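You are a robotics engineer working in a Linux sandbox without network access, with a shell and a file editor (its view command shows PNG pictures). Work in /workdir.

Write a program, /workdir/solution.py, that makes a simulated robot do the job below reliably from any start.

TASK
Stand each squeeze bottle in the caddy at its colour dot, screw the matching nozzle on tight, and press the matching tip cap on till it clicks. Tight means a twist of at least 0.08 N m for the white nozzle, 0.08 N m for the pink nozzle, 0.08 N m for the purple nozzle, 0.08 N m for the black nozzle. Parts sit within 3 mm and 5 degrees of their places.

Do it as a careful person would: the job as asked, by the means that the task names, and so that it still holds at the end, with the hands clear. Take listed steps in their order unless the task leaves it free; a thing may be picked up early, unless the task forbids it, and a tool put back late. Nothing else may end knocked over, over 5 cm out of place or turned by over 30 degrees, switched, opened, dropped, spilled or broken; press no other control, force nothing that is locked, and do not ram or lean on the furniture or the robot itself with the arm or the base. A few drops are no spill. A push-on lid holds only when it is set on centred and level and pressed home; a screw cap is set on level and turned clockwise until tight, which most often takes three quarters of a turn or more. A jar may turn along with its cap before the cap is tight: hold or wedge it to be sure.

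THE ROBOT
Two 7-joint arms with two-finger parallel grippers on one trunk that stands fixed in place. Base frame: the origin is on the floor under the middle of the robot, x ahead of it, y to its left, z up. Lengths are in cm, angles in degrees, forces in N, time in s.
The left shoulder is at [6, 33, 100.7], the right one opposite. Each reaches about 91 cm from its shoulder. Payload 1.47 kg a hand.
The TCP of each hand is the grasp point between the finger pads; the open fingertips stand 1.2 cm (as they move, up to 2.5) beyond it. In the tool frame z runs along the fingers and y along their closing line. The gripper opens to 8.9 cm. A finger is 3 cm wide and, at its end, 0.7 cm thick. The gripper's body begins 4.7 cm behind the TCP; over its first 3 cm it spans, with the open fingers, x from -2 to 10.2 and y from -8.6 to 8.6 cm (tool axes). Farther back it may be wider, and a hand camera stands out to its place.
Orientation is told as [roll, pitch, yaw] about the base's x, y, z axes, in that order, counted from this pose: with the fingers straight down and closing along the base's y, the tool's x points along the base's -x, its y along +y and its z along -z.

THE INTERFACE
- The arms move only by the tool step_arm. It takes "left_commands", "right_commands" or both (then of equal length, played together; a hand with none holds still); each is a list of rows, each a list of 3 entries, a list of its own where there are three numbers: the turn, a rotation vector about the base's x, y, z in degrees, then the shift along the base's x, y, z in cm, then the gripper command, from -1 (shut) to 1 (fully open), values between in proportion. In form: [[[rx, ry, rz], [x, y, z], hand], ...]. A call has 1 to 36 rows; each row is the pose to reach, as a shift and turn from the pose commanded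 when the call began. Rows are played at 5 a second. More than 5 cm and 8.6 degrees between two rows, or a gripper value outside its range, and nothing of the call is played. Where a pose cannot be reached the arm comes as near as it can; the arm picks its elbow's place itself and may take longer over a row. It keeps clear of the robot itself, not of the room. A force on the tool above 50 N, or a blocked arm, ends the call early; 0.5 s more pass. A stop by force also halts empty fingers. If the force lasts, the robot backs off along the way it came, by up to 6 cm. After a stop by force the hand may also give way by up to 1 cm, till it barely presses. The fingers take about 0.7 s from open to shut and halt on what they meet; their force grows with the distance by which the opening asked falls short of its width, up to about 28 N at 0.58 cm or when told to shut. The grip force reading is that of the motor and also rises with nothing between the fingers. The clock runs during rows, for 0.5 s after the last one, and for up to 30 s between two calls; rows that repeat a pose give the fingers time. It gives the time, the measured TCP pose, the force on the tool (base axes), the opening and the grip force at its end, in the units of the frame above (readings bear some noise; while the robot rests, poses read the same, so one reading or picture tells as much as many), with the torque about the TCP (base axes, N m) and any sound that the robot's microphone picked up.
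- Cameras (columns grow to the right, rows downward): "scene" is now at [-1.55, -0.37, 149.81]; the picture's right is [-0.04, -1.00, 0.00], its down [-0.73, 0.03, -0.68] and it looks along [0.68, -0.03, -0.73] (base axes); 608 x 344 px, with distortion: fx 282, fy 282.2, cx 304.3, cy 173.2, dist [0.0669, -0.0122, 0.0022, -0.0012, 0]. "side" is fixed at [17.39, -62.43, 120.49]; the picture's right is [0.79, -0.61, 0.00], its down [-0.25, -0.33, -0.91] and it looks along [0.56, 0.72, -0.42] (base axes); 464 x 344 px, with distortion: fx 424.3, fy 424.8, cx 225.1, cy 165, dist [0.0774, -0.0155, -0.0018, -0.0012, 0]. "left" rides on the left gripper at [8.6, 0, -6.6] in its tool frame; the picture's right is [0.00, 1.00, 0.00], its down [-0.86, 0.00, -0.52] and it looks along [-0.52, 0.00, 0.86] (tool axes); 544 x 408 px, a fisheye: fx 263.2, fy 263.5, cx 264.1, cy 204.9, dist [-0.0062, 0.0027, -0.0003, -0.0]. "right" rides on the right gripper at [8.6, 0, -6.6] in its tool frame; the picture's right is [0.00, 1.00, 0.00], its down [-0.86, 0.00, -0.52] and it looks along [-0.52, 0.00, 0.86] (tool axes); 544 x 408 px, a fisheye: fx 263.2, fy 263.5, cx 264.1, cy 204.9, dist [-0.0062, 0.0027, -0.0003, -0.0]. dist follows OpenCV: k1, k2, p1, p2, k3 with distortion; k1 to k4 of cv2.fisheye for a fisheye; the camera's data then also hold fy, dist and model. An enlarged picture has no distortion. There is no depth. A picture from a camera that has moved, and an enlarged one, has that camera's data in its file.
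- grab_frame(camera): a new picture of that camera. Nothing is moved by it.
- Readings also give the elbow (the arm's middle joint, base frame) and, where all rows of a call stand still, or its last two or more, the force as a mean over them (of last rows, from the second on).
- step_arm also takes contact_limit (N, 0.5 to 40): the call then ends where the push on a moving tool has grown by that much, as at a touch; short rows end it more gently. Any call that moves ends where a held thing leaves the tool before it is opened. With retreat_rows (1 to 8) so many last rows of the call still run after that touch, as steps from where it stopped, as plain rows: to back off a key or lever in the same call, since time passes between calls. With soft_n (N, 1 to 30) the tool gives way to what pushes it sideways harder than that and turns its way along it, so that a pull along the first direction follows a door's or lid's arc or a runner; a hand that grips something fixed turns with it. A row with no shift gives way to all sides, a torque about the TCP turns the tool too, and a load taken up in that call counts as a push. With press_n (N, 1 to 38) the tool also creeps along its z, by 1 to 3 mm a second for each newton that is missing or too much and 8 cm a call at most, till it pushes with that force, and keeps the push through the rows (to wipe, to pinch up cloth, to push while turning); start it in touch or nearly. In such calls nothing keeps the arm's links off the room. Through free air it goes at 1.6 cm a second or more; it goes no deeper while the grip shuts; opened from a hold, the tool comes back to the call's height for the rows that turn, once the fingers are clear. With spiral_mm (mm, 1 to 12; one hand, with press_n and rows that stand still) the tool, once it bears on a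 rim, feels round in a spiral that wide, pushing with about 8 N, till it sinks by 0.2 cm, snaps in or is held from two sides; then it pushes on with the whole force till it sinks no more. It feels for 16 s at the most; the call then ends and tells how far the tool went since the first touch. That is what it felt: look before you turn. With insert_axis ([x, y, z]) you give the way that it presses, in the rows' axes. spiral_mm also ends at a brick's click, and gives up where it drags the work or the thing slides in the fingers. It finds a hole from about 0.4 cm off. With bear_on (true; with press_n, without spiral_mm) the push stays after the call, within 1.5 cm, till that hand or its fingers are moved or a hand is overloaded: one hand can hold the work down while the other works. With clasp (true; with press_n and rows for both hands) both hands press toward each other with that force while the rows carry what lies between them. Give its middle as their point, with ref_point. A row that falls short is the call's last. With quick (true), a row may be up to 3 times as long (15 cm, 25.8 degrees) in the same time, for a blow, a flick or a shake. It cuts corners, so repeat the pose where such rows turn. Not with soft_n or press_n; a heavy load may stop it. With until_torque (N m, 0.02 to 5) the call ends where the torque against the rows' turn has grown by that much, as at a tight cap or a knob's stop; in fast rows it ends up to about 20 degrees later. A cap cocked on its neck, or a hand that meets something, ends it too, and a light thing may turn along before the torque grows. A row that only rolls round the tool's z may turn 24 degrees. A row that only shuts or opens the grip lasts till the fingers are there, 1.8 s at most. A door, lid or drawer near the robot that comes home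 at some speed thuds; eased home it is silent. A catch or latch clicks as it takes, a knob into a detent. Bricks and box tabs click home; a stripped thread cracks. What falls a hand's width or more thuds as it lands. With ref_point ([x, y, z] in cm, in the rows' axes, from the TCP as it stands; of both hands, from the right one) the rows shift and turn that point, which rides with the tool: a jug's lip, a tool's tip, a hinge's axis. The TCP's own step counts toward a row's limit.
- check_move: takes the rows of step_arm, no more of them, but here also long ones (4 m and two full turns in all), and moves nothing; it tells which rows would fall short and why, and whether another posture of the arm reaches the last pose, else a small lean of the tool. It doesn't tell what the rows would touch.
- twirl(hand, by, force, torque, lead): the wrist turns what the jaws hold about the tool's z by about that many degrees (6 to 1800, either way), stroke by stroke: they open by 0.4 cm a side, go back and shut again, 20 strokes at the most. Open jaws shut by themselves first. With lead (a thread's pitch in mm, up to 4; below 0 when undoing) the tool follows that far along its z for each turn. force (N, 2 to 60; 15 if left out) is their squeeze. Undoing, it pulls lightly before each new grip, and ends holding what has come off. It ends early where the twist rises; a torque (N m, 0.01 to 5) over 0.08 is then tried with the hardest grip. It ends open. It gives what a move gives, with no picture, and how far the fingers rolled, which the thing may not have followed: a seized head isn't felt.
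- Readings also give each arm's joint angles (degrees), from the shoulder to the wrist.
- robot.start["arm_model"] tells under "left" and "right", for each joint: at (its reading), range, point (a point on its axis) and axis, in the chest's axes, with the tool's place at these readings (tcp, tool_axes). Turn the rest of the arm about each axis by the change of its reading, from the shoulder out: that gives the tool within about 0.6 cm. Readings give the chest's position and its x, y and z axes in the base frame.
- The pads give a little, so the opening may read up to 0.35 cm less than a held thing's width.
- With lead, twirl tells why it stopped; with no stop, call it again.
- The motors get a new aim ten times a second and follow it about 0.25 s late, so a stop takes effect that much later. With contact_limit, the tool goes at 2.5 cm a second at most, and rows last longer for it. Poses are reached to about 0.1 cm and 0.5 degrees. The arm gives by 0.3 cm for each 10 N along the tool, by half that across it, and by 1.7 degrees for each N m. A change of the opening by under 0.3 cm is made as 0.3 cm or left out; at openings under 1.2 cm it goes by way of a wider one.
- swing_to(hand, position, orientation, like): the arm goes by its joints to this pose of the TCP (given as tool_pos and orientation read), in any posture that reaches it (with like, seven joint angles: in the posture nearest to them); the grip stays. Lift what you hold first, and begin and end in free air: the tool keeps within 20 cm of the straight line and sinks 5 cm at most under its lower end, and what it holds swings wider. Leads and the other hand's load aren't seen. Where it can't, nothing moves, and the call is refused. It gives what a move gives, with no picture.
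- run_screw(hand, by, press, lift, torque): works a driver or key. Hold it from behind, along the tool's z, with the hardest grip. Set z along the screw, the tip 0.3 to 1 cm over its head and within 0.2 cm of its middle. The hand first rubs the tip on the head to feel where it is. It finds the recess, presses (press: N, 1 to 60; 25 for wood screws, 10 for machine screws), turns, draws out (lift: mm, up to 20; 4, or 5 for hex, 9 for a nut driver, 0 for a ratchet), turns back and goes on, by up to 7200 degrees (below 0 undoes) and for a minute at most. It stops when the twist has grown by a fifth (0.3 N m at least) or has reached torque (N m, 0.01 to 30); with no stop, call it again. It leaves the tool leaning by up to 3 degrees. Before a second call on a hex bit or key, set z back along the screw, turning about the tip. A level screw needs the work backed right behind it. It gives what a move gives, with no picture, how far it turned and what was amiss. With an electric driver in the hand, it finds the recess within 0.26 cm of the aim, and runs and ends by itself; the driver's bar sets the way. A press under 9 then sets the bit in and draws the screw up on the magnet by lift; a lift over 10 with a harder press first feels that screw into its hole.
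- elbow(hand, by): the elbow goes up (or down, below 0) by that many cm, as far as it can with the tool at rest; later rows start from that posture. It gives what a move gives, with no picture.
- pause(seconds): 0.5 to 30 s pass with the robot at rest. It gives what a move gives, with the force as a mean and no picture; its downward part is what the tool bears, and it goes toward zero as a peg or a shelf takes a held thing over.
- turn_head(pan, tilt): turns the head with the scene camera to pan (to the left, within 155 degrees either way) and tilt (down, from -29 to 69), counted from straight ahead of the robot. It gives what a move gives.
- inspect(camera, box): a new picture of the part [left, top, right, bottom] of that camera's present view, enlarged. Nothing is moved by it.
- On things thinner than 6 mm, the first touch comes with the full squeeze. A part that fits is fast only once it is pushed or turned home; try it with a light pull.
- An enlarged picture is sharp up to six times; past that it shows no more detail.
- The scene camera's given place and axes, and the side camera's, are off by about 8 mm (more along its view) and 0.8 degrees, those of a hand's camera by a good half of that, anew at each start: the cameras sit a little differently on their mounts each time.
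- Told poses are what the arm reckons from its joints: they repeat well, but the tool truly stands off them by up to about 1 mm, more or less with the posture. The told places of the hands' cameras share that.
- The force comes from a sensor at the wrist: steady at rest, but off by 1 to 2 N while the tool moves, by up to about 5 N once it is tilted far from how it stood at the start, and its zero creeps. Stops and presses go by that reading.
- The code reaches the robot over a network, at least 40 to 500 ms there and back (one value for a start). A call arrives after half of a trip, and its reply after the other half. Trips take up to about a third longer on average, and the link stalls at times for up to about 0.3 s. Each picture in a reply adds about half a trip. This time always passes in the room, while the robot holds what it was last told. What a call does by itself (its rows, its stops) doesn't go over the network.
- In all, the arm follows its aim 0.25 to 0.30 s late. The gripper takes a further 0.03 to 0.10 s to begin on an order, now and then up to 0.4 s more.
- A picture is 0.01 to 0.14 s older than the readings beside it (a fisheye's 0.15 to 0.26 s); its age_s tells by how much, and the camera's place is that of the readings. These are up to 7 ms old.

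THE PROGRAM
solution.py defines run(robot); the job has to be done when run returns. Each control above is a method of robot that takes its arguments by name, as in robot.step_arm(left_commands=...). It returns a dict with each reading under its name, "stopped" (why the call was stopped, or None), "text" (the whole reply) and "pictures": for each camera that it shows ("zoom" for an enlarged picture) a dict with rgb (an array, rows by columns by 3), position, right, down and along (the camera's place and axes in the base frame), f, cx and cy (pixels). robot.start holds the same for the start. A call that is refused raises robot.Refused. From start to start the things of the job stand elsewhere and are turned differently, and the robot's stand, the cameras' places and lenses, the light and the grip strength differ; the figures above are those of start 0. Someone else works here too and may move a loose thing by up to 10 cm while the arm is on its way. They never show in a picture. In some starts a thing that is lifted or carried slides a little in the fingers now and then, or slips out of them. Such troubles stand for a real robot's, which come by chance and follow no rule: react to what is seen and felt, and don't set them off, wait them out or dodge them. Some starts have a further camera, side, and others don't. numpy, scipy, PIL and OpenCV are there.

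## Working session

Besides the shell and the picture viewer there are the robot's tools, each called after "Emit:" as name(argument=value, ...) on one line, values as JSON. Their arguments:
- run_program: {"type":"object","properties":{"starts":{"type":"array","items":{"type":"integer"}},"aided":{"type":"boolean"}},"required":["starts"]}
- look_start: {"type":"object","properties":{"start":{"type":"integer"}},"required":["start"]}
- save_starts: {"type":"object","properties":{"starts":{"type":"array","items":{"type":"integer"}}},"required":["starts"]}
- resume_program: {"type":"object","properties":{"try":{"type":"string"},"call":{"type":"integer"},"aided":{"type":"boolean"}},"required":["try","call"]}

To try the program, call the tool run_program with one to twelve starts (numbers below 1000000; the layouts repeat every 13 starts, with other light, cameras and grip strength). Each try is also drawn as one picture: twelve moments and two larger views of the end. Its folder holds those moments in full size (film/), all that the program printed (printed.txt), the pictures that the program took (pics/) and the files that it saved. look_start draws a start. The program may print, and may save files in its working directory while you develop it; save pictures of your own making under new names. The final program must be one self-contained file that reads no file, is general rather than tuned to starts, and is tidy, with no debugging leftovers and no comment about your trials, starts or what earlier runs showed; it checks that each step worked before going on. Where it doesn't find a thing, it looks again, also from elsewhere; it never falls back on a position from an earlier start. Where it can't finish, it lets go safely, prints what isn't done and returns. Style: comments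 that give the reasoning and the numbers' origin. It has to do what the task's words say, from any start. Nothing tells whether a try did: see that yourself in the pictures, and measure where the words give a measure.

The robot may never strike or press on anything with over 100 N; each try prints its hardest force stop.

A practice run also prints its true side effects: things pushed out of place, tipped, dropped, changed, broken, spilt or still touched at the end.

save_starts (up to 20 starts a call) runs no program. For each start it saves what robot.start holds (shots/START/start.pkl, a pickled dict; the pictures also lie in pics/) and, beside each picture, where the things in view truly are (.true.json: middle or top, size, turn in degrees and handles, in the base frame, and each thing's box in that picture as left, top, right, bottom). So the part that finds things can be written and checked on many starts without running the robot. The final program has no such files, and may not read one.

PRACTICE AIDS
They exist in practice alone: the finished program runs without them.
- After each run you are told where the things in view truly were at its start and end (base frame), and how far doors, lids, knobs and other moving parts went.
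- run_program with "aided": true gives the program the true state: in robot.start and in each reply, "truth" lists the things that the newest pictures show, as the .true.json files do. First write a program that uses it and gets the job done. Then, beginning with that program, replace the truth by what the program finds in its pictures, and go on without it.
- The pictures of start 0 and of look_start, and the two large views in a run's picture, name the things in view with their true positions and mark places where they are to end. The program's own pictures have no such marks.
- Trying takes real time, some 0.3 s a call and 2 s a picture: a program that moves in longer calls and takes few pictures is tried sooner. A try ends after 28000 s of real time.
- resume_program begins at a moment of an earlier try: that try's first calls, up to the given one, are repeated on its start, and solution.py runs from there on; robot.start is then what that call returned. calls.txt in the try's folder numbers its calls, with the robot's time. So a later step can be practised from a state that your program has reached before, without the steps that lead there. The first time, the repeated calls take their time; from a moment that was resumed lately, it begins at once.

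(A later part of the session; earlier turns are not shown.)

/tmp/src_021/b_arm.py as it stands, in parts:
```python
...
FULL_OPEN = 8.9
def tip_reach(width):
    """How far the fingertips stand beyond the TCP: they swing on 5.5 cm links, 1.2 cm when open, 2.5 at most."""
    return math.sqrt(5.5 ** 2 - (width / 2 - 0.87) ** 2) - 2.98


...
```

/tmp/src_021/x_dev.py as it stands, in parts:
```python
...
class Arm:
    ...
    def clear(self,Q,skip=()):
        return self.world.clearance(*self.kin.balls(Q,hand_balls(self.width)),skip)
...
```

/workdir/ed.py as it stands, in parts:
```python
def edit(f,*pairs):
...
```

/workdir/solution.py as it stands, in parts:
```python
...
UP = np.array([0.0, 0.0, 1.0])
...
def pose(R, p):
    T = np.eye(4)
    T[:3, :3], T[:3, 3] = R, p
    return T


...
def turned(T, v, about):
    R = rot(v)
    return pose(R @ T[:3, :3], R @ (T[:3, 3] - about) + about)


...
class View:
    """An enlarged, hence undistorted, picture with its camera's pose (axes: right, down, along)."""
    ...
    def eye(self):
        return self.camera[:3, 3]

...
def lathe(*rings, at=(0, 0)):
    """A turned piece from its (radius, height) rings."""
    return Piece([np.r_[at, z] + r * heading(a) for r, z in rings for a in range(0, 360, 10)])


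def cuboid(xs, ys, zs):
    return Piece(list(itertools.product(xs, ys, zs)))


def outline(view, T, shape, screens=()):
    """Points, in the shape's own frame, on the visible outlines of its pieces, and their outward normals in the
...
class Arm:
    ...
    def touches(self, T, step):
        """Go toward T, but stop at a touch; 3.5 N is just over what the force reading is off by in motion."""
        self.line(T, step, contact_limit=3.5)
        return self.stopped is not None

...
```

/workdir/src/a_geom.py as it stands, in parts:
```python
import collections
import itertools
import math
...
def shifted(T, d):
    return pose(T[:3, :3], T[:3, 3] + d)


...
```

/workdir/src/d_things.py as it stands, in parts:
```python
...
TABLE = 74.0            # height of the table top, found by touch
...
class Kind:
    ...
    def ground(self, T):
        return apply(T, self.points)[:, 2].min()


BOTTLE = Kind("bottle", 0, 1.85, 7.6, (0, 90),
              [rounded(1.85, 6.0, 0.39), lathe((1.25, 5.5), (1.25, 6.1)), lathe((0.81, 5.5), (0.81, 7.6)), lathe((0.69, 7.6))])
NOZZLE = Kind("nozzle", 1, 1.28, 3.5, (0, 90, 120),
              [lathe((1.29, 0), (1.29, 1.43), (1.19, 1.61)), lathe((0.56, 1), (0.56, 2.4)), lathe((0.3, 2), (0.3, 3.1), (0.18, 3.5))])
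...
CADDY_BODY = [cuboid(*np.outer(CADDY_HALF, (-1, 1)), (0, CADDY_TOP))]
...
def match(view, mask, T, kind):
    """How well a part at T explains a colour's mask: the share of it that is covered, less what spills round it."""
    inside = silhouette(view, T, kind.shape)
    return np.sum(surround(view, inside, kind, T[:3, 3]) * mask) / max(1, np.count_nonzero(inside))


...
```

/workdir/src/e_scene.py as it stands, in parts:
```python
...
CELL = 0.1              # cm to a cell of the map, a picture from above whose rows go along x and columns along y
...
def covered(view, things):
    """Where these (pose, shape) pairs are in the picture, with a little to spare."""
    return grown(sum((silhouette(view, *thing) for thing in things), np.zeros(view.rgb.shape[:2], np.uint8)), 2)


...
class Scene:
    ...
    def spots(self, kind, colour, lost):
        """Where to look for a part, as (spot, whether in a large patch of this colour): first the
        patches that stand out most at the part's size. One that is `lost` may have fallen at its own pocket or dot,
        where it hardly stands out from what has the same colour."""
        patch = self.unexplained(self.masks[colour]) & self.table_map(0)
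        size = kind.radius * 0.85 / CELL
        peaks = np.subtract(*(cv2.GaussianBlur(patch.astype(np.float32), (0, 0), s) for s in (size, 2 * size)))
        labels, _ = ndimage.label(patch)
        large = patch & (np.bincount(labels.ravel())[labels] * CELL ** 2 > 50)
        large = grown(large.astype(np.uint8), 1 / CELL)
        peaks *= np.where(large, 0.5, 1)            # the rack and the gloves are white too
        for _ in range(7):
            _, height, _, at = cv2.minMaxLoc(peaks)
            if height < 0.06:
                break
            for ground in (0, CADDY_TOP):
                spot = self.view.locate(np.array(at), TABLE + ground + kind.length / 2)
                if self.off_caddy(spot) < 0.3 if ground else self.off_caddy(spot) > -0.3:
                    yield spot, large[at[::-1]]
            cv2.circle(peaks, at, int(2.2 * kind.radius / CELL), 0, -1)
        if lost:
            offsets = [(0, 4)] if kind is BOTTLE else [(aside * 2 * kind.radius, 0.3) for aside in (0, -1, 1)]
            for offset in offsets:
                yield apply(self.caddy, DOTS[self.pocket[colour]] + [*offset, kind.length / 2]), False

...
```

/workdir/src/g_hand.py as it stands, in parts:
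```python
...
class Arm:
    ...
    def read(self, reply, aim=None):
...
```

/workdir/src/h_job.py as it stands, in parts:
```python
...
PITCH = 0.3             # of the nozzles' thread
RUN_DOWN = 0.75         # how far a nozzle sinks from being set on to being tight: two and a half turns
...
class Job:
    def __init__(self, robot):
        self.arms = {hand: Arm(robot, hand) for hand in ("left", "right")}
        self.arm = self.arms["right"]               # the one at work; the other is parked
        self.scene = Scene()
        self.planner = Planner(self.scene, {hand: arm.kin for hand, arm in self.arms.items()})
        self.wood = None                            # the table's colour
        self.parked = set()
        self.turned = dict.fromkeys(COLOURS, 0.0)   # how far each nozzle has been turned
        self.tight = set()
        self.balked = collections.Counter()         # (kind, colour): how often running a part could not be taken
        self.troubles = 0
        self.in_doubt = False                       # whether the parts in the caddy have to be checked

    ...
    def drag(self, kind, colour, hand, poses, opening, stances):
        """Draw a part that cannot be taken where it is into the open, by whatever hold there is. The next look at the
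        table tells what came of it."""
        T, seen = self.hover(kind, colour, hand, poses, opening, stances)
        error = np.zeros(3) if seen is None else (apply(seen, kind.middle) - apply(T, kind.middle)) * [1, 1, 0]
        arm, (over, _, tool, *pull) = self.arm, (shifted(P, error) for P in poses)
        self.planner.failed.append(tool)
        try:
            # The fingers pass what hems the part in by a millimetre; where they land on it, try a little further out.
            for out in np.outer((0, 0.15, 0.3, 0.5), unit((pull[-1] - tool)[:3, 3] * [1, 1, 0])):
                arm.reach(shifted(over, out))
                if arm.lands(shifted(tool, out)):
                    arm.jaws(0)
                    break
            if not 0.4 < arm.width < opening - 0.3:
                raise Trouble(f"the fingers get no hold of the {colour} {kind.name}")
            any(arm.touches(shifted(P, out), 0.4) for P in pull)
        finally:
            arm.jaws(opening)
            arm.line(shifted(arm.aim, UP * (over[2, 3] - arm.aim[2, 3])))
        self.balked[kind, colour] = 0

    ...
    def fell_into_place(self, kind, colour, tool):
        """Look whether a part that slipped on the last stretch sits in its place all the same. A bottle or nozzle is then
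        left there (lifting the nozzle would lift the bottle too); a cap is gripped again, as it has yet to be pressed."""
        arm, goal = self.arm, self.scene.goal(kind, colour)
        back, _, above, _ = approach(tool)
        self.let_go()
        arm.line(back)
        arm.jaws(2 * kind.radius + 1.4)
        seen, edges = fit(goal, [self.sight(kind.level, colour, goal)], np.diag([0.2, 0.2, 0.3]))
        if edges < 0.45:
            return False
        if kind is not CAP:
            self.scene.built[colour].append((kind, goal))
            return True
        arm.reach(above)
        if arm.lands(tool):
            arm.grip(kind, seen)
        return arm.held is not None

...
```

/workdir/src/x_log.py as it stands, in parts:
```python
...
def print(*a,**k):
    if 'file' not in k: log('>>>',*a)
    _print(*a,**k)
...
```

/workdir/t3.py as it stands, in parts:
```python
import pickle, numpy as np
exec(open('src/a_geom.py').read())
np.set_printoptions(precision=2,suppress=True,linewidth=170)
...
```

```bash
cd /workdir && cat > /tmp/e1.py <<'E'
from ed import edit
edit('src/a_geom.py',("import collections\n",'''"""Stand four squeeze bottles in their caddy, screw their nozzles on, and press their tip caps on.

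One arm works at a time. Before each part it maps the table with its hand camera, since anything may have been moved, and
finds the parts by their colour and outline. A planner then picks the arm, the grasp and the postures that bring the part
upright to its place past everything else. Close-ups correct the aim; a touch at the right height tells that a part sits,
the wrist's torque that a nozzle is tight, and the microphone that a cap has clicked. After any trouble the hand is
emptied and the table is looked at afresh. Lengths are in cm, angles in degrees; poses are 4 by 4 matrices.
"""
import collections
'''))
edit('src/e_scene.py',('''        """Where to look for a part, as (spot, whether in a large patch of this colour): first the
        patches that stand out most at the part's size. One that is `lost` may have fallen at its own pocket or dot,
        where it hardly stands out from what has the same colour."""
''','''        """Where to look for a part, as (spot, whether in a large patch of this colour): first the patches that stand out
        most at the part's size. One that is `lost` may have fallen at its own pocket or dot, where it hardly stands out
        from what has the same colour."""
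'''))
edit('src/h_job.py',("        if edges < 0.45:\n            return False\n","        if edges < 0.45:            # a part in its place scores over 0.5, an empty place under 0.3\n            return False\n"),
("            any(arm.touches(shifted(P, out), 0.4) for P in pull)\n","            for P in pull:\n                if arm.touches(shifted(P, out), 0.4):\n                    break\n"),
("how often running a part could not be taken","how often in a row a part could not be taken"))
E
PYTHONPATH=. python /tmp/e1.py && ./mk.sh && awk 'length>130{print FILENAME":"FNR": "$0}' src/[a-v]_*.py; rm -rf /tmp/src_026; cp -r src /tmp/src_026; cp solution.py /tmp/solution_026.py
```

```text
1811 solution.py
src/b_arm.py:67:         parts = [(R[3], elbow, [(0, 6.5, 0, 6), (0, -5, 0, 6), (-4, 6.5, 4, 5.7), (-7.7, 6, 8, 6), (-6, 0, 6, 6), (-7.7, 3, 14, 6),
src/d_things.py:35:               [lathe((1.29, 0), (1.29, 1.43), (1.19, 1.61)), lathe((0.56, 1), (0.56, 2.4)), lathe((0.3, 2), (0.3, 3.1), (0.18, 3.5))])
src/d_things.py:37:            [lathe((0.625, 0.05), (0.625, 1.47), (0.5, 1.65)), lathe((0.69, 0), (0.57, 0.6)), lathe((0.5, 1.65)), lathe((0.42, 0))])
src/d_things.py:68:     return [cuboid((-2, 2), (s * (half - 0.05), s * 9), (-9, tip - 3.05)) for s in (-1, 1)] + [cuboid((-2.2, 2.2), (-6, 6), (-12, -4.4))]
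src/d_things.py:143:         T, edges = fit(T, [(view, kind.shape, screens)], FLAT * 0.5 * kind.radius, [UP * 18] if kind is BOTTLE or lies(T) else [], kind.middle)
src/e_scene.py:20:     return View({"rgb": rgb, "f": (eye[2] - TABLE) / CELL, "cx": cx, "cy": cy}, pose([[0, 1, 0], [1, 0, 0], [0, 0, -1]], eye)), shown
src/e_scene.py:95:         fixed += [block(shifted(self.leaflet, self.leaflet[:3, 1] * (20 + back)), 28, 20, top) for back, top in ((-0.8, 84), (0.8, 125))]
src/e_scene.py:174:         self.foreign = (~masks["wood"] & ~taken & ~covered(view, [(self.caddy, CADDY_BODY)])) | np.any(list(self.masks.values()), axis=0)
src/e_scene.py:176:         self.loose = {(kind, colour): T for (kind, colour), T in self.loose.items() if match(view, self.masks[colour], T, kind) > 0.4}
src/e_scene.py:190:         self.litter = [block(T, *(half + 0.25), TABLE + (1.7 if area < 3.2 else 3.6 if area < 11 else tall), min(half.min() * 0.6, 1))
src/f_move.py:120:         for (rise, back), timing, turn in itertools.product(((0, 0), (3, 0), (6, 0), (4, 6), (10, 3), (16, 6), (24, 6)), (0, 1, -1),
src/f_move.py:124:             poses = [turned(T, UP * turn * np.clip((1 + abs(timing)) * s - (timing < 0), 0, 1), T[:3, 3]) for T, s in zip(poses, shares)]
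src/f_move.py:191:             variants = [(0, shift) for shift in (0, 0.8, -1.5, -2.8)] if kind is BOTTLE else [(roll, 0) for roll in (0, -8, 8, -16, 16)]
src/f_move.py:217:                 cost = 60 * (1 - np.ptp(y[depth > 0.05]) / np.ptp(y)) - 40 * min(0.8, depth[y == y.max()][0], depth[y == y.min()][0])
src/f_move.py:218:                 found += [(cost + extra, pose(R, tcp), min(FULL_OPEN, np.ptp(y) + spare)) for extra, spare in ((0, 1.4), (8, 0.7))]
src/f_move.py:374:         options = [(0.8 * (70 - sweep) + 0.5 * abs(lean - 48) + 8 * (hand != at_work), hand, lean, az, sweep) for hand in self.kins
src/g_hand.py:37:         rows = [[rotvec(T[:3, :3] @ self.aim[:3, :3].T).tolist(), (T[:3, 3] - self.aim[:3, 3]).tolist(), self.opening / FULL_OPEN * 2 - 1]
src/g_hand.py:71:         """Go down to T, and tell whether the way was clear. A touch in the last 0.3 cm is only the surface under the fingertips."""
src/g_hand.py:80:             self.read(self.robot.swing_to(hand=self.hand, position=T[:3, 3].tolist(), orientation=angles.tolist(), like=q.tolist()), T)
src/g_hand.py:115:                 sights = [(view, finger_shape(w), [(T, [cuboid((-2, 2), (-8, 8), (-9, tip_reach(w) - 3.05))])]) for view, w in views]
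src/h_job.py:12: DITHER = 0.13 * np.array([(0, 0, 0), (-1, 0, 0), (1, 0, 0), (0, 1, 0), (0, -1, 0), (-2, 0, 0), (-1, 1, 0), (-1, -1, 0), (1, 1, 0), (1, -1, 0)])
src/h_job.py:134:             others = [kind.resting(spot, az, tilt, kind.ground(T)) for tilt in kind.tilts for az in range(0, 360, 30 if tilt % 180 else 360)]
src/h_job.py:136:         fits = [fit(guess, sights, FLAT * 0.8, [UP * 10] if kind is BOTTLE or lies(guess) else [], kind.middle) for guess in guesses]
src/h_job.py:358:             built[1] = NOZZLE, pose(built[1][1][:3, :3], [*foot[:2], height + max(0, RUN_DOWN - PITCH * self.turned[colour] / 360)])
src/h_job.py:469:         steps = {"bottle stood in the caddy": count > 0, "nozzle screwed tight": colour in self.tight, "tip cap pressed on": count > 2}
```

```bash
cd /workdir && cat > /tmp/e2.py <<'E'
from ed import edit
edit('src/b_arm.py',("(-7.7, 6, 8, 6), (-6, 0, 6, 6), (-7.7, 3, 14, 6),\n                                (-7.7, 0, 20, 5.5)])","(-7.7, 6, 8, 6), (-6, 0, 6, 6),\n                                (-7.7, 3, 14, 6), (-7.7, 0, 20, 5.5)])"))
edit('src/d_things.py',
("lathe((0.56, 1), (0.56, 2.4)), lathe((0.3, 2)","lathe((0.56, 1), (0.56, 2.4)),\n               lathe((0.3, 2)"),
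("lathe((0.69, 0), (0.57, 0.6)), lathe((0.5, 1.65))","lathe((0.69, 0), (0.57, 0.6)),\n            lathe((0.5, 1.65))"),
("    return [cuboid((-2, 2), (s * (half - 0.05), s * 9), (-9, tip - 3.05)) for s in (-1, 1)] + [cuboid((-2.2, 2.2), (-6, 6), (-12, -4.4))]",
 "    links = [cuboid((-2, 2), (s * (half - 0.05), s * 9), (-9, tip - 3.05)) for s in (-1, 1)]\n    return links + [cuboid((-2.2, 2.2), (-6, 6), (-12, -4.4))]"),
("FLAT * 0.5 * kind.radius, [UP * 18] if","FLAT * 0.5 * kind.radius,\n                       [UP * 18] if"))
edit('src/e_scene.py',
('''    return View({"rgb": rgb, "f": (eye[2] - TABLE) / CELL, "cx": cx, "cy": cy}, pose([[0, 1, 0], [1, 0, 0], [0, 0, -1]], eye)), shown''',
'''    camera = pose([[0, 1, 0], [1, 0, 0], [0, 0, -1]], eye)
    return View({"rgb": rgb, "f": (eye[2] - TABLE) / CELL, "cx": cx, "cy": cy}, camera), shown'''),
("(20 + back)), 28, 20, top) for back","(20 + back)), 28, 20, top)\n                  for back"),
('''        self.foreign = (~masks["wood"] & ~taken & ~covered(view, [(self.caddy, CADDY_BODY)])) | np.any(list(self.masks.values()), axis=0)''',
'''        self.foreign = ~masks["wood"] & ~taken & ~covered(view, [(self.caddy, CADDY_BODY)])
        self.foreign |= np.any(list(self.masks.values()), axis=0)'''),
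("in self.loose.items() if match(view","in self.loose.items()\n                      if match(view"),
("else tall), min(half.min() * 0.6, 1))\n                       for T","else tall),\n                             min(half.min() * 0.6, 1)) for T"))
edit('src/f_move.py',
('''        for (rise, back), timing, turn in itertools.product(((0, 0), (3, 0), (6, 0), (4, 6), (10, 3), (16, 6), (24, 6)), (0, 1, -1),
                                                            (twist, twist - math.copysign(360, twist))):''',
'''        for (rise, back), timing, turn in itertools.product(((0, 0), (3, 0), (6, 0), (4, 6), (10, 3), (16, 6), (24, 6)),
                                                            (0, 1, -1), (twist, twist - math.copysign(360, twist))):'''),
("0, 1), T[:3, 3]) for T, s in zip(poses, shares)]","0, 1), T[:3, 3])\n                     for T, s in zip(poses, shares)]"),
("variants = [(0, shift) for shift in (0, 0.8, -1.5, -2.8)] if kind is BOTTLE else [(roll, 0) for roll in (0, -8, 8, -16, 16)]",
 "variants = ([(0, shift) for shift in (0, 0.8, -1.5, -2.8)] if kind is BOTTLE else\n                        [(roll, 0) for roll in (0, -8, 8, -16, 16)])"),
("np.ptp(y)) - 40 * min(0.8,","np.ptp(y))\n                cost -= 40 * min(0.8,"),
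("np.ptp(y) + spare)) for extra, spare","np.ptp(y) + spare))\n                          for extra, spare"),
("hand, lean, az, sweep) for hand in self.kins\n                   for lean","hand, lean, az, sweep)\n                   for hand in self.kins for lean"))
edit('src/g_hand.py',
("self.aim[:3, 3]).tolist(), self.opening / FULL_OPEN * 2 - 1]\n                for T in poses]","self.aim[:3, 3]).tolist(),\n                 self.opening / FULL_OPEN * 2 - 1] for T in poses]"),
("and tell whether the way was clear. A touch in the last 0.3 cm is only the surface under the fingertips.","and tell whether the way was clear. A touch in the last 0.3 cm is only the surface underneath."),
("position=T[:3, 3].tolist(), orientation=angles.tolist(), like=q.tolist()), T)","position=T[:3, 3].tolist(), orientation=angles.tolist(),\n                                          like=q.tolist()), T)"),
("tip_reach(w) - 3.05))])]) for view, w in views]","tip_reach(w) - 3.05))])])\n                          for view, w in views]"))
edit('src/h_job.py',
("(0, -1, 0), (-2, 0, 0), (-1, 1, 0)","(0, -1, 0),\n                          (-2, 0, 0), (-1, 1, 0)"),
("kind.ground(T)) for tilt in kind.tilts for az","kind.ground(T))\n                      for tilt in kind.tilts for az"),
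("else [], kind.middle) for guess in guesses]","else [], kind.middle)\n                for guess in guesses]"),
("            built[1] = NOZZLE, pose(built[1][1][:3, :3], [*foot[:2], height + max(0, RUN_DOWN - PITCH * self.turned[colour] / 360)])",
 "            to_go = max(0, RUN_DOWN - PITCH * self.turned[colour] / 360)\n            built[1] = NOZZLE, pose(built[1][1][:3, :3], [*foot[:2], height + to_go])"),
('colour in self.tight, "tip cap pressed on"','colour in self.tight,\n                 "tip cap pressed on"'))
E
PYTHONPATH=. python /tmp/e2.py && ./mk.sh && awk 'length>130{print FILENAME":"FNR": "$0}' src/[a-v]_*.py; python - <<'E'
import ast,difflib
a=ast.unparse(ast.parse(open('/tmp/solution_026.py').read())).splitlines()
b=ast.unparse(ast.parse(open('/workdir/solution.py').read())).splitlines()
print('\n'.join(l for l in difflib.unified_diff(a,b,lineterm='',n=0)))
E
rm -rf /tmp/src_026; cp -r src /tmp/src_026; cp solution.py /tmp/solution_026.py; grep -n -i "inject\|log\b\|open(" solution.py
```

```text
1830 solution.py
--- 
+++ 
@@ -386 +386,2 @@
-    return [cuboid((-2, 2), (s * (half - 0.05), s * 9), (-9, tip - 3.05)) for s in (-1, 1)] + [cuboid((-2.2, 2.2), (-6, 6), (-12, -4.4))]
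+    links = [cuboid((-2, 2), (s * (half - 0.05), s * 9), (-9, tip - 3.05)) for s in (-1, 1)]
+    return links + [cuboid((-2.2, 2.2), (-6, 6), (-12, -4.4))]
@@ -467 +468,2 @@
-    return (View({'rgb': rgb, 'f': (eye[2] - TABLE) / CELL, 'cx': cx, 'cy': cy}, pose([[0, 1, 0], [1, 0, 0], [0, 0, -1]], eye)), shown)
+    camera = pose([[0, 1, 0], [1, 0, 0], [0, 0, -1]], eye)
+    return (View({'rgb': rgb, 'f': (eye[2] - TABLE) / CELL, 'cx': cx, 'cy': cy}, camera), shown)
@@ -607 +609,2 @@
-        self.foreign = ~masks['wood'] & ~taken & ~covered(view, [(self.caddy, CADDY_BODY)]) | np.any(list(self.masks.values()), axis=0)
+        self.foreign = ~masks['wood'] & ~taken & ~covered(view, [(self.caddy, CADDY_BODY)])
+        self.foreign |= np.any(list(self.masks.values()), axis=0)
@@ -871 +874,2 @@
-                cost = 60 * (1 - np.ptp(y[depth > 0.05]) / np.ptp(y)) - 40 * min(0.8, depth[y == y.max()][0], depth[y == y.min()][0])
+                cost = 60 * (1 - np.ptp(y[depth > 0.05]) / np.ptp(y))
+                cost -= 40 * min(0.8, depth[y == y.max()][0], depth[y == y.min()][0])
@@ -1089 +1093 @@
-        """Go down to T, and tell whether the way was clear. A touch in the last 0.3 cm is only the surface under the fingertips."""
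+        """Go down to T, and tell whether the way was clear. A touch in the last 0.3 cm is only the surface underneath."""
@@ -1509 +1513,2 @@
-            built[1] = (NOZZLE, pose(built[1][1][:3, :3], [*foot[:2], height + max(0, RUN_DOWN - PITCH * self.turned[colour] / 360)]))
+            to_go = max(0, RUN_DOWN - PITCH * self.turned[colour] / 360)
+            built[1] = (NOZZLE, pose(built[1][1][:3, :3], [*foot[:2], height + to_go]))
470:    In log ratios to green, wood stays within 0.04 of zero; white reads (red -0.11, blue 0.18), black the same but
473:    r, light, b = np.moveaxis(np.log((rgb + 8) / (wood + 8)), -1, 0)
```

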